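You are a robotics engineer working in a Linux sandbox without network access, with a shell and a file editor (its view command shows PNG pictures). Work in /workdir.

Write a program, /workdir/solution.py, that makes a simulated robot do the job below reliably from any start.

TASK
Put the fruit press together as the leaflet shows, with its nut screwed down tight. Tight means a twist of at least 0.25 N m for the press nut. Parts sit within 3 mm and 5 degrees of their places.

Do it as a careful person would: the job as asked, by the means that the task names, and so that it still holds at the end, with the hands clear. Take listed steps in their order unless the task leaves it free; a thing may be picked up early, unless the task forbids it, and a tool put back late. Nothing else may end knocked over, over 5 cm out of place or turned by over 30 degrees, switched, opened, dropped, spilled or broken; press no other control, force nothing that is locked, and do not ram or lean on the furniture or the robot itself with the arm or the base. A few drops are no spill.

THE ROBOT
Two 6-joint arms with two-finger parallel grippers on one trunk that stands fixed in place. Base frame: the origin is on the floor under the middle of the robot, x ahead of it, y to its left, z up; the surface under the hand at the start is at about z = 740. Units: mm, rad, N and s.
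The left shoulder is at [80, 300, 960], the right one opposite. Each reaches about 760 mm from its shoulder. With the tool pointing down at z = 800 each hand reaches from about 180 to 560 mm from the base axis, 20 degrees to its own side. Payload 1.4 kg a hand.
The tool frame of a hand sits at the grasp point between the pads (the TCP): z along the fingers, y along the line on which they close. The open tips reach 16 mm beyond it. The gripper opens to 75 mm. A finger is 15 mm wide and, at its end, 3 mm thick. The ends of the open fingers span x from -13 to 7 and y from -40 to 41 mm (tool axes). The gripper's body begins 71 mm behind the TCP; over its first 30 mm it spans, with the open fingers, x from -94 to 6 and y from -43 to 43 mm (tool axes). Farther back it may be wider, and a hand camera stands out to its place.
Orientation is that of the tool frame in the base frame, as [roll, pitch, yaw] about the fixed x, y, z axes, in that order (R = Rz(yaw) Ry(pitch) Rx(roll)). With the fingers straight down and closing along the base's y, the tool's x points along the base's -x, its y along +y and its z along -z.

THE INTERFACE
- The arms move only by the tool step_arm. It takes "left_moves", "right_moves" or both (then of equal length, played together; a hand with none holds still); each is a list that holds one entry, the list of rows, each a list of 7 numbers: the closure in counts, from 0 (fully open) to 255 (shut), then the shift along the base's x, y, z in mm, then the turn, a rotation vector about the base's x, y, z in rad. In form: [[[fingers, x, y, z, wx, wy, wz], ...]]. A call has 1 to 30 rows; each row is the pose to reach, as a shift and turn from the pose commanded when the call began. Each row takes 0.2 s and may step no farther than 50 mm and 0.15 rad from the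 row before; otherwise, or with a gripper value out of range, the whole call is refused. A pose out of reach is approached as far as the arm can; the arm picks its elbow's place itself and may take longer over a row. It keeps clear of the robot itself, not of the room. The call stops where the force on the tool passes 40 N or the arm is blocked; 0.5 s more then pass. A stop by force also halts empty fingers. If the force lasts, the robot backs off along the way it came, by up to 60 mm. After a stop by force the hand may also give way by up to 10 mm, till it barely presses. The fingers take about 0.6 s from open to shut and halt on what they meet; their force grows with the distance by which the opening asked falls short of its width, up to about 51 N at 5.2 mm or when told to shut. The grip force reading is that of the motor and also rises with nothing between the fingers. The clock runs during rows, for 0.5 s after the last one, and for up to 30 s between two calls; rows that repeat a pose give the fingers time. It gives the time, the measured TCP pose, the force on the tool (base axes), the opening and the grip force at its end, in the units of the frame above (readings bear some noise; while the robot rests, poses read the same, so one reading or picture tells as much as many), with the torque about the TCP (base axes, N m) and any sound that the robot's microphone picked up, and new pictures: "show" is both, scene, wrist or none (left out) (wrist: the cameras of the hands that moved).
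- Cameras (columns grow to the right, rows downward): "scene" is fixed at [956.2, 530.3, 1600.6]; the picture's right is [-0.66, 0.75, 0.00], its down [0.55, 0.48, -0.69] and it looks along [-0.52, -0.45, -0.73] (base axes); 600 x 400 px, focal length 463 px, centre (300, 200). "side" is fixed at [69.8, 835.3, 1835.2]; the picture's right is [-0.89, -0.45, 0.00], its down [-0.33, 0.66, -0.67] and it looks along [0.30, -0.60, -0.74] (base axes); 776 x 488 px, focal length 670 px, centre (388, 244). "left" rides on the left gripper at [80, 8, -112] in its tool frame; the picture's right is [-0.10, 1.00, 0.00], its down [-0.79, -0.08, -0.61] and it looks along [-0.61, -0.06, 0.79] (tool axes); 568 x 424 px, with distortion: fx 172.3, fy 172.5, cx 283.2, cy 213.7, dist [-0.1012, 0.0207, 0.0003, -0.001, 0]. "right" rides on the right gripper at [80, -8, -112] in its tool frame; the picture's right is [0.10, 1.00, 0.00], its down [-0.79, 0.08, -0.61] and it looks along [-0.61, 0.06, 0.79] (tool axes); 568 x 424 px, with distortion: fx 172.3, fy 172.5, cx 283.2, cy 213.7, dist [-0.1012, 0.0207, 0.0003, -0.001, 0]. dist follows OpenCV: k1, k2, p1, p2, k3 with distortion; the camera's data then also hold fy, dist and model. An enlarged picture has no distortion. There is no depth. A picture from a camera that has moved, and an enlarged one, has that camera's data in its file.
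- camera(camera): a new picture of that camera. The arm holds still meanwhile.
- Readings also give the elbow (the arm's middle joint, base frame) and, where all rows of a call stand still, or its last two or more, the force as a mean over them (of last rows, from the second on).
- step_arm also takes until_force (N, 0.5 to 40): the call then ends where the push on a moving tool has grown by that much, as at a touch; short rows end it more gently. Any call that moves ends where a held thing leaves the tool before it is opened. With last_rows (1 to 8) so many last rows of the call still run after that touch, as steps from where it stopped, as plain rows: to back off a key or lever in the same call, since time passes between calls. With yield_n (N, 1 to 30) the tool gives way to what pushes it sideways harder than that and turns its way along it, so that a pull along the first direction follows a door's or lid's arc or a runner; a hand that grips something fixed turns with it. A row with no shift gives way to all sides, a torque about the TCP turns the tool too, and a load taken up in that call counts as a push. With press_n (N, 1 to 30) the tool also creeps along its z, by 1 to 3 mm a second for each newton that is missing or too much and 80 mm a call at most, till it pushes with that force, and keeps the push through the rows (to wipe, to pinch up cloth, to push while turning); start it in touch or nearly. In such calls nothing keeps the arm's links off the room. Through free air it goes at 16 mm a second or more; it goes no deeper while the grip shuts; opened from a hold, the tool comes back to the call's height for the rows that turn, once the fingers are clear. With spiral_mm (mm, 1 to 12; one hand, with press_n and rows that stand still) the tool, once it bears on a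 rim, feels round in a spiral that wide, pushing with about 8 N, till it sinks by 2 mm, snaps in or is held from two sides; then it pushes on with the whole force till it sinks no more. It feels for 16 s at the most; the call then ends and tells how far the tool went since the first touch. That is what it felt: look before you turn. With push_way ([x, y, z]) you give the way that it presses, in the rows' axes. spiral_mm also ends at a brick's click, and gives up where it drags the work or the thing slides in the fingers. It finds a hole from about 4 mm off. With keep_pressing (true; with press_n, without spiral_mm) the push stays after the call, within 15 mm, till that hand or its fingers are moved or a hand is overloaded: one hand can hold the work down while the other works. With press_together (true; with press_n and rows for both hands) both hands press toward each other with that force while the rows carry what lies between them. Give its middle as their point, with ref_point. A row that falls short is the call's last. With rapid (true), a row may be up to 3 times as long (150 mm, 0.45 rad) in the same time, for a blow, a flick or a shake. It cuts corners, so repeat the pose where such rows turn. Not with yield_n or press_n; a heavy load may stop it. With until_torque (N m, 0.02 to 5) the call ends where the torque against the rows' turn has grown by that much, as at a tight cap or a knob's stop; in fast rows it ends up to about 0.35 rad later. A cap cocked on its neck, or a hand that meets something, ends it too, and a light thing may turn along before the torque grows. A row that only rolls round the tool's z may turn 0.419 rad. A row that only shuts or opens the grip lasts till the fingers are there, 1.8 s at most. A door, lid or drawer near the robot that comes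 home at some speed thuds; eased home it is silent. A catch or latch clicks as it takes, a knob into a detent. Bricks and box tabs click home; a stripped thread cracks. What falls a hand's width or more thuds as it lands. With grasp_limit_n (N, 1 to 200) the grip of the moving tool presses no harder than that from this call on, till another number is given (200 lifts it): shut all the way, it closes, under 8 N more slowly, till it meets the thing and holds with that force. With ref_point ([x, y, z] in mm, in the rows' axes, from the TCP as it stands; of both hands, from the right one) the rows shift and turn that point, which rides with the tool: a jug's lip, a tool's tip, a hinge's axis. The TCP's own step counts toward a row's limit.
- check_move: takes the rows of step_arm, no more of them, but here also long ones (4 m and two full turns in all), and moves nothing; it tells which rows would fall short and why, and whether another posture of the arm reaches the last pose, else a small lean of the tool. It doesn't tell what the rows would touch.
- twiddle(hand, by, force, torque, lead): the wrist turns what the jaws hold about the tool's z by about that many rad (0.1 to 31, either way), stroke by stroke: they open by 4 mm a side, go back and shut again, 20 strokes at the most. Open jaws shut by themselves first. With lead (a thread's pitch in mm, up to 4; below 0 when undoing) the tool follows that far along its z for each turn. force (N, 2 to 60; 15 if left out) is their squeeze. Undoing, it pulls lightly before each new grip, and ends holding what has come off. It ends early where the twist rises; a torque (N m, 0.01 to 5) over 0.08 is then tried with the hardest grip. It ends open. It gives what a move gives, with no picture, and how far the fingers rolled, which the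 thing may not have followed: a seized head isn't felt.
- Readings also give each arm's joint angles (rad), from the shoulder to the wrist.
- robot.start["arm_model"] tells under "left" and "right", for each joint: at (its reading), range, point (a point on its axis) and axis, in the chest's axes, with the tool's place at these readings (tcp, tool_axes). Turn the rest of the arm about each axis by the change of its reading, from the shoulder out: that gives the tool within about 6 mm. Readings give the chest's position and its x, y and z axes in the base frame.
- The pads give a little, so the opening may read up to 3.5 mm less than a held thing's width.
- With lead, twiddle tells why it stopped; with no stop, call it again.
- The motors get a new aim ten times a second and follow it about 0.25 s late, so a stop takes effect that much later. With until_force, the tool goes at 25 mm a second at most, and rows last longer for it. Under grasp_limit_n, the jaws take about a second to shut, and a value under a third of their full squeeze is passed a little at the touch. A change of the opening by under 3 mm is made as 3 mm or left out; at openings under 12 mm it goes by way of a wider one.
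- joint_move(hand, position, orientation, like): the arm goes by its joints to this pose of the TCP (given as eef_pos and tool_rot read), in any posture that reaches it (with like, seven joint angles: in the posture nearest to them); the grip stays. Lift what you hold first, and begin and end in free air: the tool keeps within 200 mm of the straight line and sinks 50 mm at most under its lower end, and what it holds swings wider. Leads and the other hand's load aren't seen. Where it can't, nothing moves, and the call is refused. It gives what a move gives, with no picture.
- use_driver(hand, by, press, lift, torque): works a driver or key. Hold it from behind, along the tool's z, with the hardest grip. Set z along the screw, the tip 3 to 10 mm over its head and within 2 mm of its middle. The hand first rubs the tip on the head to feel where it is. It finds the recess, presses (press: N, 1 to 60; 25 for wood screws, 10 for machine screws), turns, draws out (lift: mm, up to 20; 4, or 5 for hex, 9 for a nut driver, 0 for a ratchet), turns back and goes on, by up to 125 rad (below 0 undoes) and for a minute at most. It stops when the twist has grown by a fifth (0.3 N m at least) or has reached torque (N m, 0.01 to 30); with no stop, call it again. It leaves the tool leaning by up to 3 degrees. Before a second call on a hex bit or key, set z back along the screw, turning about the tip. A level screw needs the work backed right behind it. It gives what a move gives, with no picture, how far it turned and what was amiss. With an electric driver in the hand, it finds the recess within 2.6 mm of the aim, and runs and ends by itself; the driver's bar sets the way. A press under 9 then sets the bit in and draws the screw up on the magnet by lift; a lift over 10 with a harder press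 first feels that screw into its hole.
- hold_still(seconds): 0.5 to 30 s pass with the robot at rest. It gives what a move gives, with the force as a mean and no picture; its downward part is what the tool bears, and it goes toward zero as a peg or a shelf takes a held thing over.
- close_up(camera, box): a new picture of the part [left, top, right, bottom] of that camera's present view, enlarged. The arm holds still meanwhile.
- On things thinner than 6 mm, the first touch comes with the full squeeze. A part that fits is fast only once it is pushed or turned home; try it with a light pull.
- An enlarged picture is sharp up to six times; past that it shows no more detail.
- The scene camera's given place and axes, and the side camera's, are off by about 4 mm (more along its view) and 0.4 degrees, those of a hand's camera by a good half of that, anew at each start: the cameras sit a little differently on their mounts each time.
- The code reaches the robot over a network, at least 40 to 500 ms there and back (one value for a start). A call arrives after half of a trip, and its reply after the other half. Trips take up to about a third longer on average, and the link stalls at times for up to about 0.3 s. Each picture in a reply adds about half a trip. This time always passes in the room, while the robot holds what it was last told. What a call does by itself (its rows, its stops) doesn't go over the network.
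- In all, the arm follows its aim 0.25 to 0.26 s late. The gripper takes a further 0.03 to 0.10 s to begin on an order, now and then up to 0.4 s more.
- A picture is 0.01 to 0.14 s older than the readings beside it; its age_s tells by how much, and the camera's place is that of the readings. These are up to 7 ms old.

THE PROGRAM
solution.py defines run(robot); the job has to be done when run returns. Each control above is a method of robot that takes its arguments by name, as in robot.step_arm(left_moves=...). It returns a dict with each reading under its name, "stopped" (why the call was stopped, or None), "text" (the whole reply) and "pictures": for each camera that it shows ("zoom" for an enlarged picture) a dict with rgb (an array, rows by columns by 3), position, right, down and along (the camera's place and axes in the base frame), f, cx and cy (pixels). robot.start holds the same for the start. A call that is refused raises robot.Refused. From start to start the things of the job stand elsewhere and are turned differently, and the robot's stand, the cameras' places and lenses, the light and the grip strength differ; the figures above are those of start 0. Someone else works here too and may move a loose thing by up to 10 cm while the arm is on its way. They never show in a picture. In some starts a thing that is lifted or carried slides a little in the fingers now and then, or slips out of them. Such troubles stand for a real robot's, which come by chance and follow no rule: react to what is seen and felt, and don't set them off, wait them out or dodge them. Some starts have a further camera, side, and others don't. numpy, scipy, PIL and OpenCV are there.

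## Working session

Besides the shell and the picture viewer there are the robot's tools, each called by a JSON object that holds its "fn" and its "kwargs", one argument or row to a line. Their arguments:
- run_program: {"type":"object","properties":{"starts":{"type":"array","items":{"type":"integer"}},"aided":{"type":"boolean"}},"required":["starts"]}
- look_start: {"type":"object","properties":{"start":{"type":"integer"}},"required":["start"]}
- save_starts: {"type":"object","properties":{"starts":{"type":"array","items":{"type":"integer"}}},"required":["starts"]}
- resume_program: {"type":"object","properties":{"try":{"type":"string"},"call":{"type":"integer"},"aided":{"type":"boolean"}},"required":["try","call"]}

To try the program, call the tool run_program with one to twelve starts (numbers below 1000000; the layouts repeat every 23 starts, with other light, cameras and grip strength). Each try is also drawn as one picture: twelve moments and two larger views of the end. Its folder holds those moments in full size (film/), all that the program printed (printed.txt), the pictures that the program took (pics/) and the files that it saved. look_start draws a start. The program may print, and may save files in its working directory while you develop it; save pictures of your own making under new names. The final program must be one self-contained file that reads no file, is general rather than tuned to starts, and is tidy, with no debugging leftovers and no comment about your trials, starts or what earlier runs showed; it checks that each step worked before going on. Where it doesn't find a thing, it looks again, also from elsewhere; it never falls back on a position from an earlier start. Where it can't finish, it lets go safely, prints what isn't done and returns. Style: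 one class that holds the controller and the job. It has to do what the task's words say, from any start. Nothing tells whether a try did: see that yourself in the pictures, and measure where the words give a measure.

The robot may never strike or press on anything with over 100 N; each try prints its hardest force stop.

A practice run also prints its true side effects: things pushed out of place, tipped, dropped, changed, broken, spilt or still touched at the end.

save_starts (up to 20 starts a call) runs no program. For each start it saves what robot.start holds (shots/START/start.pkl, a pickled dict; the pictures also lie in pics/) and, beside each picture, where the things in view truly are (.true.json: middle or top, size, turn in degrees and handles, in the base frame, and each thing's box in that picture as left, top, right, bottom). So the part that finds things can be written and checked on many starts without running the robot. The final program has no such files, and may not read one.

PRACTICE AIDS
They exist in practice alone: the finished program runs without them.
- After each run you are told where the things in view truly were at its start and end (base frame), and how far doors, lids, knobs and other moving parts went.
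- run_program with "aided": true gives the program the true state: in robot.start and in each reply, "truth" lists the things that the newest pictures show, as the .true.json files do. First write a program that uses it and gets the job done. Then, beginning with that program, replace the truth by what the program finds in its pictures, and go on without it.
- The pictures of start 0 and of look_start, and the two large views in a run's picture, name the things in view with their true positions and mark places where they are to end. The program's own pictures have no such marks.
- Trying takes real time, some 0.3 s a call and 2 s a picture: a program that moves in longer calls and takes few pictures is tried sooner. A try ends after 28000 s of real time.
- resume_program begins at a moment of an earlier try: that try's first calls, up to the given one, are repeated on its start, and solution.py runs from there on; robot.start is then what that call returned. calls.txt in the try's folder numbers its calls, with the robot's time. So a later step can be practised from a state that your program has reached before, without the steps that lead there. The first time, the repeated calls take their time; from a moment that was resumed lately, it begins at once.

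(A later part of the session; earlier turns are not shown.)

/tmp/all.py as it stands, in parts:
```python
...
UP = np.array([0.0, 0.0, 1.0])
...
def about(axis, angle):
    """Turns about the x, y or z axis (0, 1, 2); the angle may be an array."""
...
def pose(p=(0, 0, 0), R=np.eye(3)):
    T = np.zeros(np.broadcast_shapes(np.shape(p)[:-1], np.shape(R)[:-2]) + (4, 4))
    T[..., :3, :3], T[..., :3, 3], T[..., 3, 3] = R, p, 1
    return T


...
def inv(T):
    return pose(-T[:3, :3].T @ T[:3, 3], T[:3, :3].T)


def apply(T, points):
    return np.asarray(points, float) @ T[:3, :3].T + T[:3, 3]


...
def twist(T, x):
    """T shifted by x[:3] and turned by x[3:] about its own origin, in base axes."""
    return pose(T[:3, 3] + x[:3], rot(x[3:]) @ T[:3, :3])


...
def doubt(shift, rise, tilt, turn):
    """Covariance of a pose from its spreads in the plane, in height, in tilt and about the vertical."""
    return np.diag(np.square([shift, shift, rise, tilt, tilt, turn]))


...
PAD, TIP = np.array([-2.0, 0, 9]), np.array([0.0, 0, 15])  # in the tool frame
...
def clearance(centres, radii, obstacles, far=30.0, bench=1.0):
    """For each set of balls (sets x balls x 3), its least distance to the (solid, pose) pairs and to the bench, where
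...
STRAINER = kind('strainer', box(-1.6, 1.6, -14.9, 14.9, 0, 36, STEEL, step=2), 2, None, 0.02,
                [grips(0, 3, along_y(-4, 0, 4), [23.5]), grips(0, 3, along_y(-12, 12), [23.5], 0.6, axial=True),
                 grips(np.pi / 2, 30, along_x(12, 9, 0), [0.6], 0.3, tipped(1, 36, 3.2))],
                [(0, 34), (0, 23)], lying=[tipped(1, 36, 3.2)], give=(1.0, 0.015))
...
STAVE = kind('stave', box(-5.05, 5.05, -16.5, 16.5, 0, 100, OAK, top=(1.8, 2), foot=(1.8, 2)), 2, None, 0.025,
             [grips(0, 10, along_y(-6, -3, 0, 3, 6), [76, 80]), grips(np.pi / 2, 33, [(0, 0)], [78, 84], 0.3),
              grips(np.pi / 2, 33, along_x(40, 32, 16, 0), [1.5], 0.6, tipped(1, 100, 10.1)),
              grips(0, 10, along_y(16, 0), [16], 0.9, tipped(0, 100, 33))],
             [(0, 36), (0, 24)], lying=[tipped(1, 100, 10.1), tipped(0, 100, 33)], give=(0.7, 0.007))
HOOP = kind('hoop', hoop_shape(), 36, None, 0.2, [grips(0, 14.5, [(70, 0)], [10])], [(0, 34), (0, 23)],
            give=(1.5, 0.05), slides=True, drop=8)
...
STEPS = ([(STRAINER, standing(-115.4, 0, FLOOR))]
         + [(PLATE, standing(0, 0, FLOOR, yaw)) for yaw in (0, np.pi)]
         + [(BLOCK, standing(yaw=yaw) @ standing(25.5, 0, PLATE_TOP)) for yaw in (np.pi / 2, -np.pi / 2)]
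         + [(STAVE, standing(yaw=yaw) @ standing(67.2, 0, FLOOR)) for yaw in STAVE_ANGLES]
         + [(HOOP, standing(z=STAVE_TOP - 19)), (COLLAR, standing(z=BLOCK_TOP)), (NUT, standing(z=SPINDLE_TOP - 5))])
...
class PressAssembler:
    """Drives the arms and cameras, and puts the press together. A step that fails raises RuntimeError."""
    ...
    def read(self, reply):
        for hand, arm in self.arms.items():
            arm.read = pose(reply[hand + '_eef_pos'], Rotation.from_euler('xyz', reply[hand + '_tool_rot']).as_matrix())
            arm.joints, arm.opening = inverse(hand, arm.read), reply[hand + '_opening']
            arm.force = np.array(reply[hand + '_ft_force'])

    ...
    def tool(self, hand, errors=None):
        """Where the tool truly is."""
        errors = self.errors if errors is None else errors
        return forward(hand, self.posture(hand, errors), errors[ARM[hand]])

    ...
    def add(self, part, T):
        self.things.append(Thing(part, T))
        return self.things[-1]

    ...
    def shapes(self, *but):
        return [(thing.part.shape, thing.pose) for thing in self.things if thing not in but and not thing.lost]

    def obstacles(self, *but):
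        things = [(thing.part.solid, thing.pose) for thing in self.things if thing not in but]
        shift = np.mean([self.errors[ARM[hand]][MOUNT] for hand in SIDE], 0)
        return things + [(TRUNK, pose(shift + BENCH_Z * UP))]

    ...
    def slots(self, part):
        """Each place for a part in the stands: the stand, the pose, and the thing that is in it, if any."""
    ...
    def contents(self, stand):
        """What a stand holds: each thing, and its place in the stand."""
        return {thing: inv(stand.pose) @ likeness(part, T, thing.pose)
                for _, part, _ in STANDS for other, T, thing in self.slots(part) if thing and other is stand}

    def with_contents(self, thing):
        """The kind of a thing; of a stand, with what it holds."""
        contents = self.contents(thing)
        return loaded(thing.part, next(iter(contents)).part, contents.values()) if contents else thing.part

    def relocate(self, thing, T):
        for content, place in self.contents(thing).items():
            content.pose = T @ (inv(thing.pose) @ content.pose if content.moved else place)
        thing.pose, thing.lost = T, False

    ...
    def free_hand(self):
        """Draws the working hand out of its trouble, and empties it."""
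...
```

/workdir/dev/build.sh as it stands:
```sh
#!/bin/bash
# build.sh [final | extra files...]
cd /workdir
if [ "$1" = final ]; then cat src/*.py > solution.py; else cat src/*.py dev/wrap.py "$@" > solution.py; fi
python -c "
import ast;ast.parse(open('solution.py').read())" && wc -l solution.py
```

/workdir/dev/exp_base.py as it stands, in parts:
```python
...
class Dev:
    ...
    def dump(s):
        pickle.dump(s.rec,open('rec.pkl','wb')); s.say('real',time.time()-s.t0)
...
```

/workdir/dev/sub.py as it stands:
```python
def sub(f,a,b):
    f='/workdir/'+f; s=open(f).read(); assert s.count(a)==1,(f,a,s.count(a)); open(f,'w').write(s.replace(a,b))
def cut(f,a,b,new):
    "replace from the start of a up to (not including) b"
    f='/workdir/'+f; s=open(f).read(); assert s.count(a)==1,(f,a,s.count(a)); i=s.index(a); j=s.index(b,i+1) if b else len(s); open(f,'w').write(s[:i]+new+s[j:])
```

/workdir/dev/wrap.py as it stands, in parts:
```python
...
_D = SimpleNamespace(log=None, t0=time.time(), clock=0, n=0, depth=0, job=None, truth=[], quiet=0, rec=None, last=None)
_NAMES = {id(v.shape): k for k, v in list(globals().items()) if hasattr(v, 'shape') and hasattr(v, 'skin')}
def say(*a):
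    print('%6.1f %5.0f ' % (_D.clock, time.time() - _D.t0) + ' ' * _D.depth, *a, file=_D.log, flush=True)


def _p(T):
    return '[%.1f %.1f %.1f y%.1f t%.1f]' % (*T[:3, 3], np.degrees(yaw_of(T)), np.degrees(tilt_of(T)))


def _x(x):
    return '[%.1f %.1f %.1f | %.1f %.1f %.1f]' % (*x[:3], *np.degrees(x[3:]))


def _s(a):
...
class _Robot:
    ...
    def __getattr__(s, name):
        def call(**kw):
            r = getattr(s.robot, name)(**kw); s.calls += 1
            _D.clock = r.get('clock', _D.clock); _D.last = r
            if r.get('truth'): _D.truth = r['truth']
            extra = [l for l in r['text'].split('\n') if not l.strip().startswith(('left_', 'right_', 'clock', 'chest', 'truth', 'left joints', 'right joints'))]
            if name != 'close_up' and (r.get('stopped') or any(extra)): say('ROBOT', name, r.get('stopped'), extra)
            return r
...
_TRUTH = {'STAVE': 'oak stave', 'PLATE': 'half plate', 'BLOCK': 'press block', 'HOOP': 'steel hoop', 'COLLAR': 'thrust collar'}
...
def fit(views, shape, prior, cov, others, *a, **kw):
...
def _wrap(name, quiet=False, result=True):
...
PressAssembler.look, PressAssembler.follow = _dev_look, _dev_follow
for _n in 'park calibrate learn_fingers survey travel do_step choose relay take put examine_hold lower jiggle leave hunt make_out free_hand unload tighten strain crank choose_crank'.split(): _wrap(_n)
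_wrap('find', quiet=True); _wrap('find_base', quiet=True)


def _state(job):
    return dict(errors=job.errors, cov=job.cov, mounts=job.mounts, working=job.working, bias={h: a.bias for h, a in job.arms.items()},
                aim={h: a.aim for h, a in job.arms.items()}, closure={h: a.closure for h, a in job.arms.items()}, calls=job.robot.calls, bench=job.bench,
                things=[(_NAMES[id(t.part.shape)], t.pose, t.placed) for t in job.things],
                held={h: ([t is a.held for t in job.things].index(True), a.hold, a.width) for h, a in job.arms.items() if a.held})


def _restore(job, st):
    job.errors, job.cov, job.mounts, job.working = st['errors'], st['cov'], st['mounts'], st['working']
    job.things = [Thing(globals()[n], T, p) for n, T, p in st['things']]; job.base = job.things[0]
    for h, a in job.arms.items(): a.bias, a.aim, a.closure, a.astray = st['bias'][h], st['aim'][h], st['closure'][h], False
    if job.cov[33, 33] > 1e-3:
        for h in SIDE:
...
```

```bash
cd /workdir && cat > dev/chaos.py <<'E'


# ======================================================================== chaos (practice only)
_C = SimpleNamespace(rng=None, rows=None, slip=0.5, slide=0.25, move=0.2, done=set(), only=None)


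def _chaos_step_arm(s, **kw):
    call = _Robot.__getattr__(s, 'step_arm')
    hand = 'left' if 'left_moves' in kw else 'right'
    rows, arm = kw[hand + '_moves'][0], _D.job.arms[hand]
    if _C.rows is None or not arm.held: return call(**kw)
    if _C.rows >= len(rows):
        _C.rows -= len(rows); return call(**kw)
    k, _C.rows = _C.rows, None
    wide = int(np.clip(255 * (1 - (arm.opening + 14) / 75), 0, 255))
    rows = rows[:k] + [[wide] + r[1:] for r in rows[k:k + 2]]
    rows = (rows + [rows[-1]])[:30]
    call(**{hand + '_moves': [rows]})
    r = dict(call(**{hand + '_moves': [[[255, 0, 0, 0, 0, 0, 0]] * 2]}))
    _D.job.read(r)
    say('CHAOS slip', arm.held.part.name, 'at', _p(_D.job.tool(hand) @ arm.hold), 'local', apply(inv(_D.job.base.pose), (_D.job.tool(hand) @ arm.hold)[:3, 3]), 'open', arm.opening)
    r['stopped'] = 'the held thing left the tool'
    return r


_Robot.step_arm = _chaos_step_arm
_c_take, _c_lower, _c_step, _c_leave = PressAssembler.take, PressAssembler.lower, PressAssembler.do_step, PressAssembler.leave


def _chaos_take(self, plan):
    _C.rows = None
    _c_take(self, plan)
    arm = self.arms[plan.hand]
    if plan.thing not in _C.done and not plan.nudge and (_C.only is None or plan.thing.part.name in _C.only):
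        _C.done.add(plan.thing); x = _C.rng.random()
        if x < _C.slip * (0.6 if plan.thing.part is STAVE else 1.3): _C.rows = int(_C.rng.integers(1, 27))
        elif _C.rng.random() < _C.slide:
            d = _C.rng.uniform(-1, 1, 6) * [4, 0, 4, 0, 0.1, 0]
            arm.hold = arm.first_hold = pose(PAD) @ twist(np.eye(4), d) @ pose(-PAD) @ arm.hold
            say('CHAOS slide', _x(d))


def _chaos_lower(self, *a):
    _C.rows = None
    return _c_lower(self, *a)


def _chaos_leave(self, *a):
    _C.rows = None
    return _c_leave(self, *a)


def _chaos_step(self, number):
    part, place = STEPS[number]
    if _C.rng is None: _C.rng = np.random.default_rng(int(self.mounts['scene'][0, 3] * 10 + self.mounts['scene'][1, 3] * 1000) % 100000 + globals().get('_SEED', 0))
    loose = [t for t in self.things if t.part is part and not t.placed]
    if _C.rng.random() < _C.move * (0.15 if part is STAVE else 1):
        t = loose[_C.rng.integers(len(loose))]
        t = ([s for s, _, inside in self.slots(part) if inside is t] or [t])[0]
        for _ in range(50):
            T = twist(t.pose, np.r_[about(2, _C.rng.uniform(0, 7))[:, 0] * _C.rng.uniform(20, 100), 0, 0, _C.rng.uniform(-0.4, 0.4)])
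            if clearance(apply(T, t.part.skin)[None] + UP, np.zeros(len(t.part.skin)), self.obstacles(t, *self.contents(t)), bench=100)[0] > 25:
                say('CHAOS move', t.part.name, _p(t.pose), '->', _p(T)); self.relocate(t, T); break
    try: _c_step(self, number)
    except self.troubles as e:
        say('CHAOS FAILED', number, part.name, e); print('CHAOS FAILED', number, part.name, e)
        bad = max(loose, key=lambda t: (len(t.failures), t.lost))
        bad.placed = True
        for t in self.things: t.lost = False
        with suppress(*self.troubles): self.free_hand()
        if part is not STAVE and part is not STRAINER and part is not HOOP: raise


PressAssembler.take, PressAssembler.lower, PressAssembler.do_step, PressAssembler.leave = _chaos_take, _chaos_lower, _chaos_step, _chaos_leave
PressAssembler.tighten = lambda self, nut: None
E
python - <<'E'
exec(open('/workdir/dev/sub.py').read())
# quieter logs: only the best fit of make_out is reported
sub('dev/wrap.py',"leave hunt make_out free_hand","leave hunt free_hand")
sub('dev/wrap.py',"_wrap('find', quiet=True); _wrap('find_base', quiet=True)","""_wrap('find', quiet=True); _wrap('find_base', quiet=True)
_make_out = PressAssembler.make_out


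def _dev_make_out(self, thing, views, places, guesses):
    pickle.dump(('make_out', self.things.index(thing), [(v.number, v.camera) for v in views], places, guesses, _state(self), [t.lost for t in self.things]), _D.rec); _D.rec.flush()
    _D.quiet += 1
    try: r = _make_out(self, thing, views, places, guesses)
    finally: _D.quiet -= 1
    say('make_out', thing.part.name, _s(views), r, _p(thing.pose), 'truth', [(t['centre'], t['yaw'], t['tilt']) for t in _D.truth if t['name'] == _TRUTH.get(_NAMES[id(thing.part.shape)]) and (thing.part is not STAVE or t['tilt'] > 3)])
    if r: fit(views, self.with_contents(thing).shape, thing.pose, doubt(1, 1, 0.01, 0.01), self.shapes(thing, *self.contents(thing)), False)
    return r


PressAssembler.make_out = _dev_make_out""")
sub('dev/wrap.py',"if not l.strip().startswith(('left_',","if not l.strip().startswith(('stops so far', 'left_',")
E
dev/build.sh dev/chaos.py; timeout 250 python dev/fake.py 0 2>&1 | tail -5
```

```text
2093 solution.py
not to be found: stave, half plate. Not done: strainer, half plate, block, stave, hoop, collar, nut
```

{"fn": "run_program", "kwargs": {
  "starts": [33,34,35,36,37,38,28,25],
  "aided": true
}}

```text
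start 33: the program ran to its end; ended at 2220 s after 1153 calls; force stops 0; side effects: none; picture: runs/027_start33/film.png
truly, at the start (base frame, mm): oak stave middle [522.0, 270.0, 798.0], turned -98.0 degrees; oak stave middle [516.0, 228.0, 798.0], turned -98.0 degrees; oak stave middle [510.0, 187.0, 798.0], turned -98.0 degrees; oak stave middle [505.0, 145.0, 798.0], turned -98.0 degrees; oak stave middle [499.0, 103.0, 798.0], turned -98.0 degrees; oak stave middle [498.0, -239.0, 798.0], turned -93.0 degrees; oak stave middle [496.0, -281.0, 798.0], turned -93.0 degrees; oak stave middle [494.0, -323.0, 798.0], turned -93.0 degrees; oak stave middle [492.0, -365.0, 798.0], turned -93.0 degrees; oak stave middle [490.0, -407.0, 798.0], turned -93.0 degrees; steel hoop middle [699.0, 240.0, 751.0], turned -82.0 degrees; half plate middle [372.0, -242.0, 761.0], turned -86.0 degrees; press block middle [653.0, -217.0, 773.0], turned -111.0 degrees; half plate middle [400.0, -408.0, 761.0], turned -70.0 degrees; press block middle [599.0, -349.0, 773.0], turned -107.0 degrees; thrust collar middle [400.0, 35.0, 748.0], turned -87.0 degrees
truly, at the end (base frame, mm): oak stave middle [457.0, -29.0, 835.0], turned 162.0 degrees; oak stave middle [560.0, 4.0, 835.0], turned -126.0 degrees; oak stave middle [481.0, -104.0, 835.0], turned -126.0 degrees; oak stave middle [585.0, -29.0, 835.0], turned -162.0 degrees; oak stave middle [481.0, 4.0, 835.0], turned -54.0 degrees; oak stave middle [520.0, 17.0, 835.0], turned -90.0 degrees; oak stave middle [546.0, -63.0, 878.0], turned -179.0 degrees; oak stave middle [520.0, -118.0, 835.0], turned -90.0 degrees; oak stave middle [560.0, -105.0, 835.0], turned -54.0 degrees; oak stave middle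 [584.0, -70.0, 835.0], turned -18.0 degrees; steel hoop middle [522.0, -50.0, 877.0], turned -106.0 degrees; half plate middle [549.0, -49.0, 806.0], turned -90.0 degrees; press block middle [521.0, -24.0, 840.0], turned -90.0 degrees; half plate middle [491.0, -50.0, 806.0], turned 90.0 degrees; press block middle [522.0, -76.0, 840.0], turned -90.0 degrees; thrust collar middle [520.0, -50.0, 889.0], turned 85.0 degrees
the strainer slipped out of the fingers; trying again
the strainer slipped out of the fingers; trying again
the half plate slipped out of the fingers; trying again
the half plate slipped out of the fingers; trying again
the half plate slipped out of the fingers; trying again
the left arm was stopped: the held thing left the tool; trying again
the stave does not go into its place; trying again
the stave slipped out of the fingers; trying again
the rack is not where it was; trying again
the stave slipped out of the fingers; trying again
no hand can bring the stave to its place; trying again
no hand can bring the stave to its place; trying again
no hand can bring the stave to its place; trying again
no hand can bring the stave to its place; trying again
no hand can bring the stave to its place; trying again
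no hand can bring the stave to its place; trying again
CHAOS FAILED 14 stave no hand can bring the stave to its place
the collar slipped out of the fingers; trying again
CHAOS FAILED 16 collar the collar does not stay in its place
the collar does not stay in its place. Not done: collar, nut

start 34: the program ran to its end; ended at 140 s after 46 calls; force stops 0; side effects: none; picture: runs/027_start34/film.png
truly, at the start (base frame, mm): oak stave middle [174.0, 610.0, 798.0], turned -39.0 degrees; oak stave middle [207.0, 584.0, 798.0], turned -39.0 degrees; oak stave middle [240.0, 558.0, 798.0], turned -39.0 degrees; oak stave middle [273.0, 531.0, 798.0], turned -39.0 degrees; oak stave middle [305.0, 505.0, 798.0], turned -39.0 degrees; oak stave middle [578.0, 187.0, 798.0], turned -42.0 degrees; oak stave middle [609.0, 158.0, 798.0], turned -42.0 degrees; oak stave middle [640.0, 130.0, 798.0], turned -42.0 degrees; oak stave middle [671.0, 102.0, 798.0], turned -42.0 degrees; oak stave middle [702.0, 74.0, 798.0], turned -42.0 degrees; steel hoop middle [335.0, 726.0, 751.0], turned -13.0 degrees; half plate middle [447.0, 206.0, 761.0], turned -25.0 degrees; press block middle [579.0, 311.0, 773.0], turned -15.0 degrees; half plate middle [536.0, 68.0, 761.0], turned -55.0 degrees; press block middle [730.0, 236.0, 773.0], turned -12.0 degrees; thrust collar middle [271.0, 380.0, 748.0], turned -61.0 degrees
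truly, at the end (base frame, mm): oak stave middle [174.0, 610.0, 798.0], turned -39.0 degrees; oak stave middle [207.0, 584.0, 798.0], turned -39.0 degrees; oak stave middle [240.0, 558.0, 798.0], turned -39.0 degrees; oak stave middle [273.0, 531.0, 798.0], turned -39.0 degrees; oak stave middle [305.0, 505.0, 798.0], turned -39.0 degrees; oak stave middle [578.0, 187.0, 798.0], turned -42.0 degrees; oak stave middle [609.0, 158.0, 798.0], turned -42.0 degrees; oak stave middle [640.0, 130.0, 798.0], turned -42.0 degrees; oak stave middle [671.0, 102.0, 798.0], turned -42.0 degrees; oak stave middle [702.0, 74.0, 798.0], turned -42.0 degrees; steel hoop middle [335.0, 726.0, 751.0], turned -13.0 degrees; half plate middle [447.0, 206.0, 761.0], turned -25.0 degrees; press block middle [579.0, 311.0, 773.0], turned -15.0 degrees; half plate middle [536.0, 68.0, 761.0], turned -55.0 degrees; press block middle [730.0, 236.0, 773.0], turned -12.0 degrees; thrust collar middle [271.0, 380.0, 748.0], turned -61.0 degrees
not to be found: nut. Not done: strainer, half plate, block, stave, hoop, collar, nut

start 35: the program ran to its end; ended at 299 s after 127 calls; force stops 0; side effects: none; picture: runs/027_start35/film.png
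truly, at the start (base frame, mm): oak stave middle [509.0, 307.0, 798.0], turned -89.0 degrees; oak stave middle [510.0, 265.0, 798.0], turned -89.0 degrees; oak stave middle [511.0, 223.0, 798.0], turned -89.0 degrees; oak stave middle [511.0, 181.0, 798.0], turned -89.0 degrees; oak stave middle [512.0, 139.0, 798.0], turned -89.0 degrees; oak stave middle [527.0, -209.0, 798.0], turned -98.0 degrees; oak stave middle [522.0, -250.0, 798.0], turned -98.0 degrees; oak stave middle [516.0, -292.0, 798.0], turned -98.0 degrees; oak stave middle [510.0, -334.0, 798.0], turned -98.0 degrees; oak stave middle [505.0, -375.0, 798.0], turned -98.0 degrees; steel hoop middle [660.0, 284.0, 751.0], turned -100.0 degrees; half plate middle [377.0, -245.0, 761.0], turned -95.0 degrees; press block middle [651.0, -243.0, 773.0], turned -91.0 degrees; half plate middle [394.0, -399.0, 761.0], turned -118.0 degrees; press block middle [644.0, -338.0, 773.0], turned -93.0 degrees; thrust collar middle [384.0, 94.0, 748.0], turned -81.0 degrees
truly, at the end (base frame, mm): oak stave middle [509.0, 307.0, 798.0], turned -89.0 degrees; oak stave middle [510.0, 265.0, 798.0], turned -89.0 degrees; oak stave middle [511.0, 223.0, 798.0], turned -89.0 degrees; oak stave middle [511.0, 181.0, 798.0], turned -89.0 degrees; oak stave middle [512.0, 139.0, 798.0], turned -89.0 degrees; oak stave middle [527.0, -209.0, 798.0], turned -98.0 degrees; oak stave middle [522.0, -250.0, 798.0], turned -98.0 degrees; oak stave middle [516.0, -292.0, 798.0], turned -98.0 degrees; oak stave middle [510.0, -334.0, 798.0], turned -98.0 degrees; oak stave middle [505.0, -375.0, 798.0], turned -98.0 degrees; steel hoop middle [660.0, 284.0, 751.0], turned -100.0 degrees; half plate middle [688.0,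 -148.0, 761.0], turned -101.0 degrees; press block middle [651.0, -243.0, 773.0], turned -91.0 degrees; half plate middle [394.0, -399.0, 761.0], turned -118.0 degrees; press block middle [644.0, -338.0, 773.0], turned -93.0 degrees; thrust collar middle [384.0, 94.0, 748.0], turned -81.0 degrees
the half plate slipped out of the fingers; trying again
the half plate is not where it was; trying again
the half plate is not where it was; trying again
the half plate is not where it was; trying again
the half plate is not where it was; trying again
the half plate is not where it was; trying again
CHAOS FAILED 1 half plate the half plate is not where it was
the half plate is not where it was. Not done: half plate, block, stave, hoop, collar, nut

start 36: the program ran to its end; ended at 1387 s after 684 calls; force stops 0; side effects: none; picture: runs/027_start36/film.png
truly, at the start (base frame, mm): oak stave middle [522.0, 278.0, 798.0], turned -93.0 degrees; oak stave middle [520.0, 236.0, 798.0], turned -93.0 degrees; oak stave middle [517.0, 194.0, 798.0], turned -93.0 degrees; oak stave middle [515.0, 152.0, 798.0], turned -93.0 degrees; oak stave middle [512.0, 110.0, 798.0], turned -93.0 degrees; oak stave middle [502.0, -236.0, 798.0], turned -93.0 degrees; oak stave middle [500.0, -278.0, 798.0], turned -93.0 degrees; oak stave middle [497.0, -320.0, 798.0], turned -93.0 degrees; oak stave middle [495.0, -361.0, 798.0], turned -93.0 degrees; oak stave middle [493.0, -403.0, 798.0], turned -93.0 degrees; steel hoop middle [738.0, 265.0, 751.0], turned -64.0 degrees; half plate middle [395.0, -190.0, 761.0], turned -69.0 degrees; press block middle [627.0, -209.0, 773.0], turned -127.0 degrees; half plate middle [403.0, -336.0, 761.0], turned -74.0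 degrees; press block middle [607.0, -283.0, 773.0], turned -91.0 degrees; thrust collar middle [373.0, 1.0, 748.0], turned -83.0 degrees
truly, at the end (base frame, mm): oak stave middle [584.0, -29.0, 835.0], turned -161.0 degrees; oak stave middle [801.0, 347.0, 756.0], turned 45.0 degrees; oak stave middle [520.0, 17.0, 835.0], turned -90.0 degrees; oak stave middle [481.0, 5.0, 835.0], turned -54.0 degrees; oak stave middle [560.0, 4.0, 835.0], turned -126.0 degrees; oak stave middle [456.0, -29.0, 835.0], turned -18.0 degrees; oak stave middle [481.0, -104.0, 835.0], turned -126.0 degrees; oak stave middle [520.0, -117.0, 835.0], turned -89.0 degrees; oak stave middle [559.0, -104.0, 835.0], turned -54.0 degrees; oak stave middle [584.0, -70.0, 835.0], turned -17.0 degrees; steel hoop middle [520.0, -49.0, 877.0], turned -104.0 degrees; half plate middle [550.0, -50.0, 806.0], turned -90.0 degrees; press block middle [534.0, -74.0, 840.0], turned -91.0 degrees; half plate middle [491.0, -50.0, 806.0], turned 90.0 degrees; press block middle [519.0, -25.0, 840.0], turned -90.0 degrees; thrust collar middle [520.0, -51.0, 881.0], turned -53.0 degrees
the strainer slipped out of the fingers; trying again
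the strainer is not where it was; trying again
the strainer is not where it was; trying again
the strainer is not where it was; trying again
the strainer is not where it was; trying again
the fingers missed the strainer; trying again
CHAOS FAILED 0 strainer the left arm was stopped: stopped in row 3 (left hand): the held thing left the tool; the commanded pose is now the measured one
the half plate slipped out of the fingers; trying again
the half plate is not where it was; trying again
the half plate slipped out of the fingers; trying again
the block is not where it was; trying again
the rack is not where it was; trying again
the stave slipped out of the fingers; trying again
the stave slipped out of the fingers; trying again
the fingers do not get around the hoop; trying again
the nut slipped out of the fingers; trying again
the nut is not where it was; trying again
no hand can bring the nut to its place; trying again
no hand can bring the nut to its place; trying again
no hand can bring the nut to its place; trying again
no hand can bring the nut to its place; trying again
CHAOS FAILED 17 nut no hand can bring the nut to its place
no hand can bring the nut to its place. Not done: nut

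start 37: the program ran to its end; ended at 1425 s after 715 calls; force stops 0; side effects: pr stave0 on the floor; picture: runs/027_start37/film.png
truly, at the start (base frame, mm): oak stave middle [530.0, 324.0, 798.0], turned -89.0 degrees; oak stave middle [530.0, 282.0, 798.0], turned -89.0 degrees; oak stave middle [531.0, 240.0, 798.0], turned -89.0 degrees; oak stave middle [532.0, 198.0, 798.0], turned -89.0 degrees; oak stave middle [533.0, 156.0, 798.0], turned -89.0 degrees; oak stave middle [548.0, -156.0, 798.0], turned -85.0 degrees; oak stave middle [551.0, -197.0, 798.0], turned -85.0 degrees; oak stave middle [554.0, -239.0, 798.0], turned -85.0 degrees; oak stave middle [558.0, -281.0, 798.0], turned -85.0 degrees; oak stave middle [561.0, -323.0, 798.0], turned -85.0 degrees; steel hoop middle [731.0, 331.0, 751.0], turned -82.0 degrees; half plate middle [443.0, -80.0, 761.0], turned -94.0 degrees; press block middle [671.0, -199.0, 773.0], turned -101.0 degrees; half plate middle [443.0, -290.0, 761.0], turned -84.0 degrees; press block middle [674.0, -251.0, 773.0], turned -91.0 degrees; thrust collar middle [427.0, 177.0, 748.0], turned -84.0 degrees
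truly, at the end (base frame, mm): oak stave middle [-906.0, 732.0, 16.0], turned -116.0 degrees; oak stave middle [531.0, 54.0, 835.0], turned -54.0 degrees; oak stave middle [570.0, 67.0, 835.0], turned -90.0 degrees; oak stave middle [609.0, 54.0, 835.0], turned -126.0 degrees; oak stave middle [633.0, 20.0, 835.0], turned -162.0 degrees; oak stave middle [531.0, -54.0, 835.0], turned -126.0 degrees; oak stave middle [507.0, 20.0, 835.0], turned -18.0 degrees; oak stave middle [570.0, -67.0, 835.0], turned -90.0 degrees; oak stave middle [609.0, -54.0, 835.0], turned -54.0 degrees; oak stave middle [634.0, -21.0, 835.0], turned -18.0 degrees; steel hoop middle [570.0, 1.0, 877.0], turned -124.0 degrees; half plate middle [599.0, 0.0, 806.0], turned -90.0 degrees; press block middle [571.0, -24.0, 840.0], turned -90.0 degrees; half plate middle [540.0, 0.0, 806.0], turned 91.0 degrees; press block middle [572.0, 26.0, 840.0], turned -90.0 degrees; thrust collar middle [570.0, -1.0, 881.0], turned -39.0 degrees
the half plate slipped out of the fingers; trying again
the block is not where it was; trying again
the stave slipped out of the fingers; trying again
the stave is not where it was; trying again
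the stave slipped out of the fingers; trying again
the stave slipped out of the fingers; trying again
the stave is lost; trying again
the stave is lost; trying again
the stave is lost; trying again
the stave is lost; trying again
the stave is lost; trying again
CHAOS FAILED 14 stave the stave is lost
the nut is not where it was; trying again
the press is put together and its nut is tight

start 38: the program ran to its end; ended at 585 s after 301 calls; force stops 0; side effects: none; picture: runs/027_start38/film.png
truly, at the start (base frame, mm): oak stave middle [510.0, 299.0, 798.0], turned -90.0 degrees; oak stave middle [510.0, 257.0, 798.0], turned -90.0 degrees; oak stave middle [510.0, 215.0, 798.0], turned -90.0 degrees; oak stave middle [510.0, 173.0, 798.0], turned -90.0 degrees; oak stave middle [510.0, 131.0, 798.0], turned -90.0 degrees; oak stave middle [486.0, -274.0, 798.0], turned -86.0 degrees; oak stave middle [488.0, -316.0, 798.0], turned -86.0 degrees; oak stave middle [491.0, -358.0, 798.0], turned -86.0 degrees; oak stave middle [494.0, -400.0, 798.0], turned -86.0 degrees; oak stave middle [496.0, -442.0, 798.0], turned -86.0 degrees; steel hoop middle [739.0, 265.0, 751.0], turned -100.0 degrees; half plate middle [401.0, -245.0, 761.0], turned -83.0 degrees; press block middle [534.0, -204.0, 773.0], turned -116.0 degrees; half plate middle [384.0, -407.0, 761.0], turned -95.0 degrees; press block middle [637.0, -249.0, 773.0], turned -96.0 degrees; thrust collar middle [379.0, 125.0, 748.0], turned -73.0 degrees
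truly, at the end (base frame, mm): oak stave middle [510.0, 299.0, 798.0], turned -90.0 degrees; oak stave middle [510.0, 257.0, 798.0], turned -90.0 degrees; oak stave middle [510.0, 215.0, 798.0], turned -90.0 degrees; oak stave middle [510.0, 173.0, 798.0], turned -90.0 degrees; oak stave middle [510.0, 131.0, 798.0], turned -90.0 degrees; oak stave middle [486.0, -274.0, 798.0], turned -86.0 degrees; oak stave middle [488.0, -316.0, 798.0], turned -86.0 degrees; oak stave middle [491.0, -358.0, 798.0], turned -86.0 degrees; oak stave middle [494.0, -403.0, 798.0], turned -86.0 degrees; oak stave middle [496.0, -442.0, 798.0], turned -86.0 degrees; steel hoop middle [739.0, 265.0, 751.0], turned -100.0 degrees; half plate middle [491.0, -50.0, 806.0], turned 90.0 degrees; press block middle [520.0, -25.0, 840.0], turned -89.0 degrees; half plate middle [550.0, -50.0, 806.0], turned -90.0 degrees; press block middle [681.0, -81.0, 752.0], turned 54.0 degrees; thrust collar middle [379.0, 125.0, 748.0], turned -73.0 degrees
the half plate slipped out of the fingers; trying again
the half plate slipped out of the fingers; trying again
the block slipped out of the fingers; trying again
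no hand can bring the block to its place; trying again
no hand can bring the block to its place; trying again
no hand can bring the block to its place; trying again
no hand can bring the block to its place; trying again
no hand can bring the block to its place; trying again
no hand can bring the block to its place; trying again
CHAOS FAILED 4 block no hand can bring the block to its place
no hand can bring the block to its place. Not done: block, stave, hoop, collar, nut

start 28: the program ran to its end; ended at 327 s after 141 calls; force stops 0; side effects: none; picture: runs/027_start28/film.png
truly, at the start (base frame, mm): oak stave middle [206.0, 604.0, 798.0], turned -49.0 degrees; oak stave middle [234.0, 573.0, 798.0], turned -49.0 degrees; oak stave middle [262.0, 541.0, 798.0], turned -49.0 degrees; oak stave middle [289.0, 510.0, 798.0], turned -49.0 degrees; oak stave middle [317.0, 478.0, 798.0], turned -49.0 degrees; oak stave middle [541.0, 256.0, 798.0], turned -42.0 degrees; oak stave middle [573.0, 228.0, 798.0], turned -42.0 degrees; oak stave middle [604.0, 200.0, 798.0], turned -42.0 degrees; oak stave middle [635.0, 172.0, 798.0], turned -42.0 degrees; oak stave middle [666.0, 144.0, 798.0], turned -42.0 degrees; steel hoop middle [379.0, 684.0, 751.0], turned -74.0 degrees; half plate middle [444.0, 190.0, 761.0], turned -15.0 degrees; press block middle [580.0, 386.0, 773.0], turned -41.0 degrees; half plate middle [639.0, 39.0, 761.0], turned -41.0 degrees; press block middle [703.0, 260.0, 773.0], turned -74.0 degrees; thrust collar middle [292.0, 318.0, 748.0], turned -73.0 degrees
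truly, at the end (base frame, mm): oak stave middle [206.0, 604.0, 798.0], turned -49.0 degrees; oak stave middle [234.0, 573.0, 798.0], turned -49.0 degrees; oak stave middle [262.0, 541.0, 798.0], turned -49.0 degrees; oak stave middle [289.0, 510.0, 798.0], turned -49.0 degrees; oak stave middle [317.0, 478.0, 798.0], turned -49.0 degrees; oak stave middle [541.0, 256.0, 798.0], turned -42.0 degrees; oak stave middle [573.0, 228.0, 798.0], turned -42.0 degrees; oak stave middle [604.0, 200.0, 798.0], turned -42.0 degrees; oak stave middle [635.0, 172.0, 798.0], turned -42.0 degrees; oak stave middle [666.0, 144.0, 798.0], turned -42.0 degrees; steel hoop middle [379.0, 684.0, 751.0], turned -74.0 degrees; half plate middle [534.0, 110.0, 767.0], turned 163.0 degrees; press block middle [580.0, 386.0, 773.0], turned -41.0 degrees; half plate middle [460.0, 389.0, 806.0], turned -45.0 degrees; press block middle [703.0, 260.0, 773.0], turned -74.0 degrees; thrust collar middle [292.0, 318.0, 748.0], turned -73.0 degrees
the left arm was stopped: out of reach; trying again
the half plate is not where it was; trying again
the half plate slipped out of the fingers; trying again
no hand can bring the half plate to its place; trying again
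no hand can bring the half plate to its place; trying again
no hand can bring the half plate to its place; trying again
no hand can bring the half plate to its place; trying again
CHAOS FAILED 2 half plate no hand can bring the half plate to its place
no hand can bring the half plate to its place. Not done: half plate, block, stave, hoop, collar, nut

start 25: the program ran to its end; ended at 524 s after 272 calls; force stops 0; side effects: none; picture: runs/027_start25/film.png
truly, at the start (base frame, mm): oak stave middle [538.0, 317.0, 798.0], turned -93.0 degrees; oak stave middle [536.0, 275.0, 798.0], turned -93.0 degrees; oak stave middle [534.0, 233.0, 798.0], turned -93.0 degrees; oak stave middle [531.0, 191.0, 798.0], turned -93.0 degrees; oak stave middle [529.0, 149.0, 798.0], turned -93.0 degrees; oak stave middle [548.0, -187.0, 798.0], turned -89.0 degrees; oak stave middle [549.0, -229.0, 798.0], turned -89.0 degrees; oak stave middle [550.0, -271.0, 798.0], turned -89.0 degrees; oak stave middle [550.0, -313.0, 798.0], turned -89.0 degrees; oak stave middle [551.0, -355.0, 798.0], turned -89.0 degrees; steel hoop middle [675.0, 291.0, 751.0], turned -92.0 degrees; half plate middle [451.0, -121.0, 761.0], turned -63.0 degrees; press block middle [749.0, -194.0, 773.0], turned -101.0 degrees; half plate middle [458.0, -288.0, 761.0], turned -108.0 degrees; press block middle [652.0, -320.0, 773.0], turned -112.0 degrees; thrust collar middle [457.0, 53.0, 748.0], turned -85.0 degrees
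truly, at the end (base frame, mm): oak stave middle [538.0, 317.0, 798.0], turned -93.0 degrees; oak stave middle [536.0, 275.0, 798.0], turned -93.0 degrees; oak stave middle [534.0, 233.0, 798.0], turned -93.0 degrees; oak stave middle [531.0, 191.0, 798.0], turned -93.0 degrees; oak stave middle [529.0, 149.0, 798.0], turned -93.0 degrees; oak stave middle [548.0, -187.0, 798.0], turned -89.0 degrees; oak stave middle [549.0, -229.0, 798.0], turned -89.0 degrees; oak stave middle [550.0, -271.0, 798.0], turned -89.0 degrees; oak stave middle [551.0, -313.0, 798.0], turned -89.0 degrees; oak stave middle [551.0, -355.0, 798.0], turned -89.0 degrees; steel hoop middle [675.0, 291.0, 751.0], turned -92.0 degrees; half plate middle [600.0, 0.0, 806.0], turned -90.0 degrees; press block middle [571.0, 25.0, 840.0], turned -89.0 degrees; half plate middle [541.0, -1.0, 806.0], turned 90.0 degrees; press block middle [674.0, -136.0, 780.0], turned -152.0 degrees; thrust collar middle [457.0, 53.0, 748.0], turned -85.0 degrees
the half plate slipped out of the fingers; trying again
the half plate slipped out of the fingers; trying again
the block slipped out of the fingers; trying again
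the block is not where it was; trying again
the block slipped out of the fingers; trying again
no hand can bring the block to its place; trying again
no hand can bring the block to its place; trying again
no hand can bring the block to its place; trying again
no hand can bring the block to its place; trying again
CHAOS FAILED 4 block no hand can bring the block to its place
no hand can bring the block to its place. Not done: block, stave, hoop, collar, nut
```

```bash
cd /workdir; cat > dev/ch.sh <<'E'
#!/bin/bash
# ch.sh RUN FROM TO : recovery events only
sed -n "/=== STEP ${2:-0} /,/=== STEP $((${3:-${2:-20}}+1)) /p" /workdir/runs/$1/log.txt | grep "CHAOS\|TROUBLE\|make_out\| take {\|=== STEP\|ROBOT\|unload${X:+\|$X}" | cut -c1-7,14-${W:-230} | sed 's/  */ /g' | uniq -f1
E
chmod +x dev/ch.sh; grep -v "fit BASE\| \. call\|^ \[" runs/027_start34/log.txt | sed -n '/survey/,$p' | cut -c14-170 | head -50
```

```text
 survey
  park right
  travel left [199.7 459.5 1039.3 y-129.2 t171.4]
  travel left [468.7 164.5 1027.7 y162.6 t159.9]
  find stave (((v11 v13) <(5175, 3)>) ((v12 v14) <(5175, 3)>)) 2
   -> ([233.9 557.5 740.0 y141.4 t0.0] [636.8 126.4 740.0 y137.9 t0.0])
  find block (((v11 v13) <(5175, 3)>) ((v12 v14) <(5175, 3)>)) 2
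   -> ([575.8 311.7 740.0 y166.1 t0.0] [727.4 236.3 740.0 y168.0 t0.0])
  find half plate (((v11 v13) <(5175, 3)>) ((v12 v14) <(5175, 3)>)) 2
   -> ([508.3 50.9 740.0 y35.1 t0.0] [430.6 178.7 740.0 y65.3 t0.0])
  find strainer (((v11 v13) <(5175, 3)>) ((v12 v14) <(5175, 3)>)) 1
   -> ([155.1 441.5 740.0 y29.1 t0.0])
  find nut (((v11 v13) <(5175, 3)>) ((v12 v14) <(5175, 3)>)) 1
   -> ()
  find collar (((v11 v13) <(5175, 3)>) ((v12 v14) <(5175, 3)>)) 1
   -> ([266.7 380.9 740.0 y0.0 t0.0])
  find hoop (((v11 v13) <(5175, 3)>) ((v12 v14) <(5175, 3)>)) 1
   -> ([332.4 719.9 740.0 y0.0 t0.0])
  travel left [274.6 529.5 1021.2 y-131.7 t154.2]
  travel left [544.3 278.7 1008.0 y178.4 t148.5]
  find nut (((v11 v15) <(5175, 3)>) ((v12 v16) <(5175, 3)>)) 1
   -> ()
  travel left [185.9 430.8 1020.9 y-93.5 t171.4]
  travel left [447.5 89.3 1010.7 y-167.6 t159.9]
  find nut (((v11 v17) <(5175, 3)>) ((v12 v18) <(5175, 3)>)) 1
   -> ()
  travel left [218.7 556.2 1049.8 y-165.7 t159.9]
  travel left [528.0 342.5 1023.8 y140.6 t148.5]
  find nut (((v11 v19) <(5175, 3)>) ((v12 v20) <(5175, 3)>)) 1
   -> ()
  TROUBLE not to be found: nut
 free_hand
 park left
 END cpu 49
```

```bash
cd /workdir && X="fit PLATE" dev/ch.sh 027_start35 1 | head -24; echo; X="fit STRAINER" dev/ch.sh 027_start36 0 | head -40
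```

```text
 133.5 === STEP 1 after call 55
 133.5 take {half plate left merit 2.63 w7/21 lean 55 pad [11. 43. 33.] [346.0 -247.5 740.0 y-5.0 t0.0] -> [0.0 0.0 45.0 y-0.0 t0.0]}
 139.3 fit PLATE (v20) sup 0.68 n 251 [0.6 -0.6 1.5 | -0.7 -0.5 -0.6] [346.5 -248.1 741.5 y-5.6 t0.9] TRUE-EST [ 1.29 5.72 -1.79] yaw -95.0 tilt 0
 153.8 CHAOS slip half plate at [571.1 -33.3 876.4 y0.5 t6.2] local [ 52.02 21. 136.42] open 0.0
 153.8 TROUBLE the half plate slipped out of the fingers
 173.8 make_out half plate (v21 v22 v23) True [717.1 -158.4 759.3 y168.3 t0.9] truth [([688.0, -148.0, 761.0], -101.0, 180), ([394.0, -399.0, 761.0], -118.0, 0)]
 173.8 fit PLATE (v21 v22 v23) sup 0.48 n 658 [-0.1 -0.0 -0.1 | 0.0 0.2 0.1] [717.0 -158.4 759.2 y168.5 t0.7] TRUE-EST [ 0.17 4.41 -18.81] yaw -101.0 tilt 180
 173.8 take {half plate right merit 3.09 w24/38 lean 45 pad [38. 0. 43.] [717.1 -158.4 759.3 y168.3 t0.9] -> [-85.4 -188.4 0.0 y-150.0 t0.0] RELAY}
 182.8 fit PLATE (v24) sup 0.40 n 244 [0.8 -2.1 -2.1 | -0.3 0.2 -0.4] [717.9 -160.5 757.2 y167.9 t0.9] TRUE-EST [ -0.84 6.07 -16.8 ] yaw -101.0 tilt 180
 182.8 TROUBLE the half plate is not where it was
 194.6 make_out half plate (v25 v26 v27) True [716.4 -158.4 759.2 y168.6 t0.5] truth [([688.0, -148.0, 761.0], -101.0, 180), ([394.0, -399.0, 761.0], -118.0, 0)]
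 194.6 fit PLATE (v25 v26 v27) sup 0.49 n 751 [-0.1 0.0 -0.0 | 0.0 0.1 0.1] [716.3 -158.4 759.1 y168.6 t0.3] TRUE-EST [ 0.7 4.47 -19.01] yaw -101.0 tilt 180
 194.6 take {half plate right merit 2.86 w24/38 lean 45 pad [42. 0. 43.] [716.4 -158.4 759.2 y168.6 t0.5] -> [-85.6 -153.8 0.0 y-150.0 t0.0] RELAY}
 203.1 fit PLATE (v28) sup 0.39 n 246 [1.8 -1.1 -1.5 | 0.2 -0.3 0.6] [718.2 -159.5 757.7 y169.1 t0.7] TRUE-EST [ -0.97 5.87 -17.34] yaw -101.0 tilt 180
 203.1 TROUBLE the half plate is not where it was
 215.0 make_out half plate (v29 v30 v31) True [716.2 -158.4 759.1 y168.5 t0.4] truth [([688.0, -148.0, 761.0], -101.0, 180), ([394.0, -399.0, 761.0], -118.0, 0)]
 215.0 fit PLATE (v29 v30 v31) sup 0.49 n 754 [-0.0 -0.0 -0.0 | 0.0 0.0 0.0] [716.2 -158.4 759.1 y168.6 t0.4] TRUE-EST [ 0.79 4.45 -18.97] yaw -101.0 tilt 180
 215.0 take {half plate right merit 2.47 w24/38 lean 45 pad [42. 0. 43.] [716.2 -158.4 759.1 y168.5 t0.4] -> [-85.6 -153.9 0.0 y-150.0 t0.0] RELAY}
 223.5 fit PLATE (v32) sup 0.38 n 246 [1.9 -0.3 -0.9 | 0.0 -0.6 0.1] [718.1 -158.7 758.2 y168.7 t0.8] TRUE-EST [ -0.92 4.82 -17.82] yaw -101.0 tilt 180
 223.5 TROUBLE the half plate is not where it was
 235.3 make_out half plate (v33 v34 v35) True [715.9 -158.3 759.1 y169.0 t0.3] truth [([688.0, -148.0, 761.0], -101.0, 180), ([394.0, -399.0, 761.0], -118.0, 0)]
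 235.3 fit PLATE (v33 v34 v35) sup 0.49 n 750 [-0.0 -0.0 -0.0 | 0.0 0.1 0.0] [715.9 -158.3 759.1 y169.0 t0.3] TRUE-EST [ 0.97 4.54 -19.22] yaw -101.0 tilt 180
 235.3 take {half plate right merit 2.25 w24/38 lean 45 pad [42. 0. 43.] [715.9 -158.3 759.1 y169.0 t0.3] -> [-85.7 -154.0 0.0 y-150.0 t0.0] RELAY}
 244.2 fit PLATE (v36) sup 0.39 n 246 [1.7 1.7 -1.5 | -0.0 -0.9 -0.2] [717.6 -156.6 757.6 y168.8 t0.7] TRUE-EST [ -0.46 2.78 -17.25] yaw -101.0 tilt 180

 78.4 === STEP 0 after call 31
 78.4 take {strainer left merit 3.71 w3/17 lean 15 pad [ 0. 0. 32.] [402.4 203.3 748.0 y29.2 t0.0] -> [-115.4 0.0 45.0 y-0.0 t0.0]}
 106.6 fit STRAINER (v15) sup 0.39 n 75 [-0.1 -0.0 -0.0 | -0.0 0.1 0.2] [401.9 201.8 749.4 y28.7 t0.4] 
 120.8 CHAOS slip strainer at [402.3 -54.4 817.9 y-0.4 t0.2] local [-119.56 -3.41 77.88] open 0.0
 120.8 TROUBLE the strainer slipped out of the fingers
 140.9 make_out strainer (v16 v17 v18) True [409.2 -46.3 816.7 y-69.2 t126.7] truth []
 140.9 fit STRAINER (v16 v17 v18) sup 0.42 n 247 [0.0 -0.0 0.1 | -0.0 0.0 -0.0] [409.2 -46.4 816.8 y-69.3 t126.7] 
 140.9 take {strainer right merit 3.56 w3/17 lean 55 pad [ 0. 4. 34.] [383.1 -58.6 795.2 y110.8 t53.3] -> [-115.4 0.0 45.0 y180.0 t0.0]}
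 147.8 fit STRAINER (v19) sup 0.14 n 40 [2.4 -2.0 0.5 | 0.8 -0.5 -1.6] [385.5 -60.6 795.6 y109.1 t52.5] 
 147.8 TROUBLE the strainer is not where it was
 159.3 make_out strainer (v20 v21 v22) True [387.1 -69.0 805.4 y-11.6 t68.0] truth []
 159.3 fit STRAINER (v20 v21 v22) sup 0.47 n 261 [-0.0 -0.2 -0.0 | -0.0 0.1 0.1] [387.1 -69.2 805.4 y-11.5 t68.0] 
 159.3 take {strainer left merit 3.32 w3/17 lean 30 pad [ 0. 4. 34.] [387.1 -69.0 805.4 y168.4 t68.0] -> [-115.4 0.0 45.0 y-0.0 t0.0]}
 176.2 fit STRAINER (v23) sup 0.08 n 72 [-2.6 8.7 0.4 | -0.8 -0.3 1.6] [384.5 -60.3 805.8 y169.6 t68.6] 
 176.2 TROUBLE the strainer is not where it was
 196.4 make_out strainer (v24 v25 v26) True [387.3 -69.3 805.3 y169.1 t68.0] truth []
 196.4 fit STRAINER (v24 v25 v26) sup 0.48 n 262 [-0.0 -0.0 -0.0 | -0.0 0.1 0.1] [387.3 -69.4 805.3 y169.2 t68.1] 
 196.4 take {strainer left merit 3.35 w3/17 lean 30 pad [ 0. -4. 34.] [387.3 -69.3 805.3 y-10.9 t68.0] -> [-115.4 0.0 45.0 y180.0 t0.0]}
 213.1 fit STRAINER (v27) sup 0.02 n 52 [-0.2 -0.1 -0.1 | -0.6 0.1 1.2] [387.1 -69.4 805.3 y-9.9 t68.6] 
 213.1 TROUBLE the strainer is not where it was
 233.4 make_out strainer (v28 v29 v30) True [387.4 -69.4 805.3 y-10.4 t68.0] truth []
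 233.4 fit STRAINER (v28 v29 v30) sup 0.48 n 262 [0.0 -0.0 -0.0 | 0.0 0.0 0.1] [387.4 -69.4 805.2 y-10.3 t68.0] 
 233.4 take {strainer left merit 3.32 w3/17 lean 10 pad [ 0. 12. 32.] [387.4 -69.4 805.3 y169.6 t68.0] -> [-115.4 0.0 45.0 y180.0 t0.0]}
 249.0 fit STRAINER (v31) sup 0.15 n 34 [-0.2 0.5 0.3 | -0.1 -0.6 -0.6] [387.2 -68.9 805.5 y169.0 t67.8] 
 249.0 TROUBLE the strainer is not where it was
 268.1 make_out strainer (v32 v33 v34) True [407.7 -42.0 801.5 y114.8 t79.3] truth []
 268.1 fit STRAINER (v32 v33 v34) sup 0.59 n 265 [-0.0 0.1 0.1 | 0.5 0.1 0.2] [407.7 -41.9 801.6 y115.4 t79.7] 
 268.1 take {strainer left merit 3.63 w30/44 lean 60 pad [-7. 0. 27.] [407.7 -42.0 801.5 y-65.2 t79.3] -> [-120.0 252.8 9.4 y28.5 t0.4] RELAY}
 285.1 fit STRAINER (v35 v36) sup 0.63 n 142 [-1.1 0.5 -0.8 | 1.9 0.7 2.1] [406.4 -41.9 800.7 y-62.5 t80.5] 
 291.6 TROUBLE the fingers missed the strainer
 294.6 ROBOT step_arm stopped in row 3 (left hand): the held thing left the tool; the commanded pose is now the measured one ['stopped in row 3 (left hand): the held thing left the tool; the commanded pose is now the meas
 294.6 TROUBLE the left arm was stopped: stopped in row 3 (left hand): the held thing left the tool; the commanded pose is now the measured one
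 294.6 CHAOS FAILED 0 strainer the left arm was stopped: stopped in row 3 (left hand): the held thing left the tool; the commanded pose is now the measured one
 298.5 === STEP 1 after call 106
```

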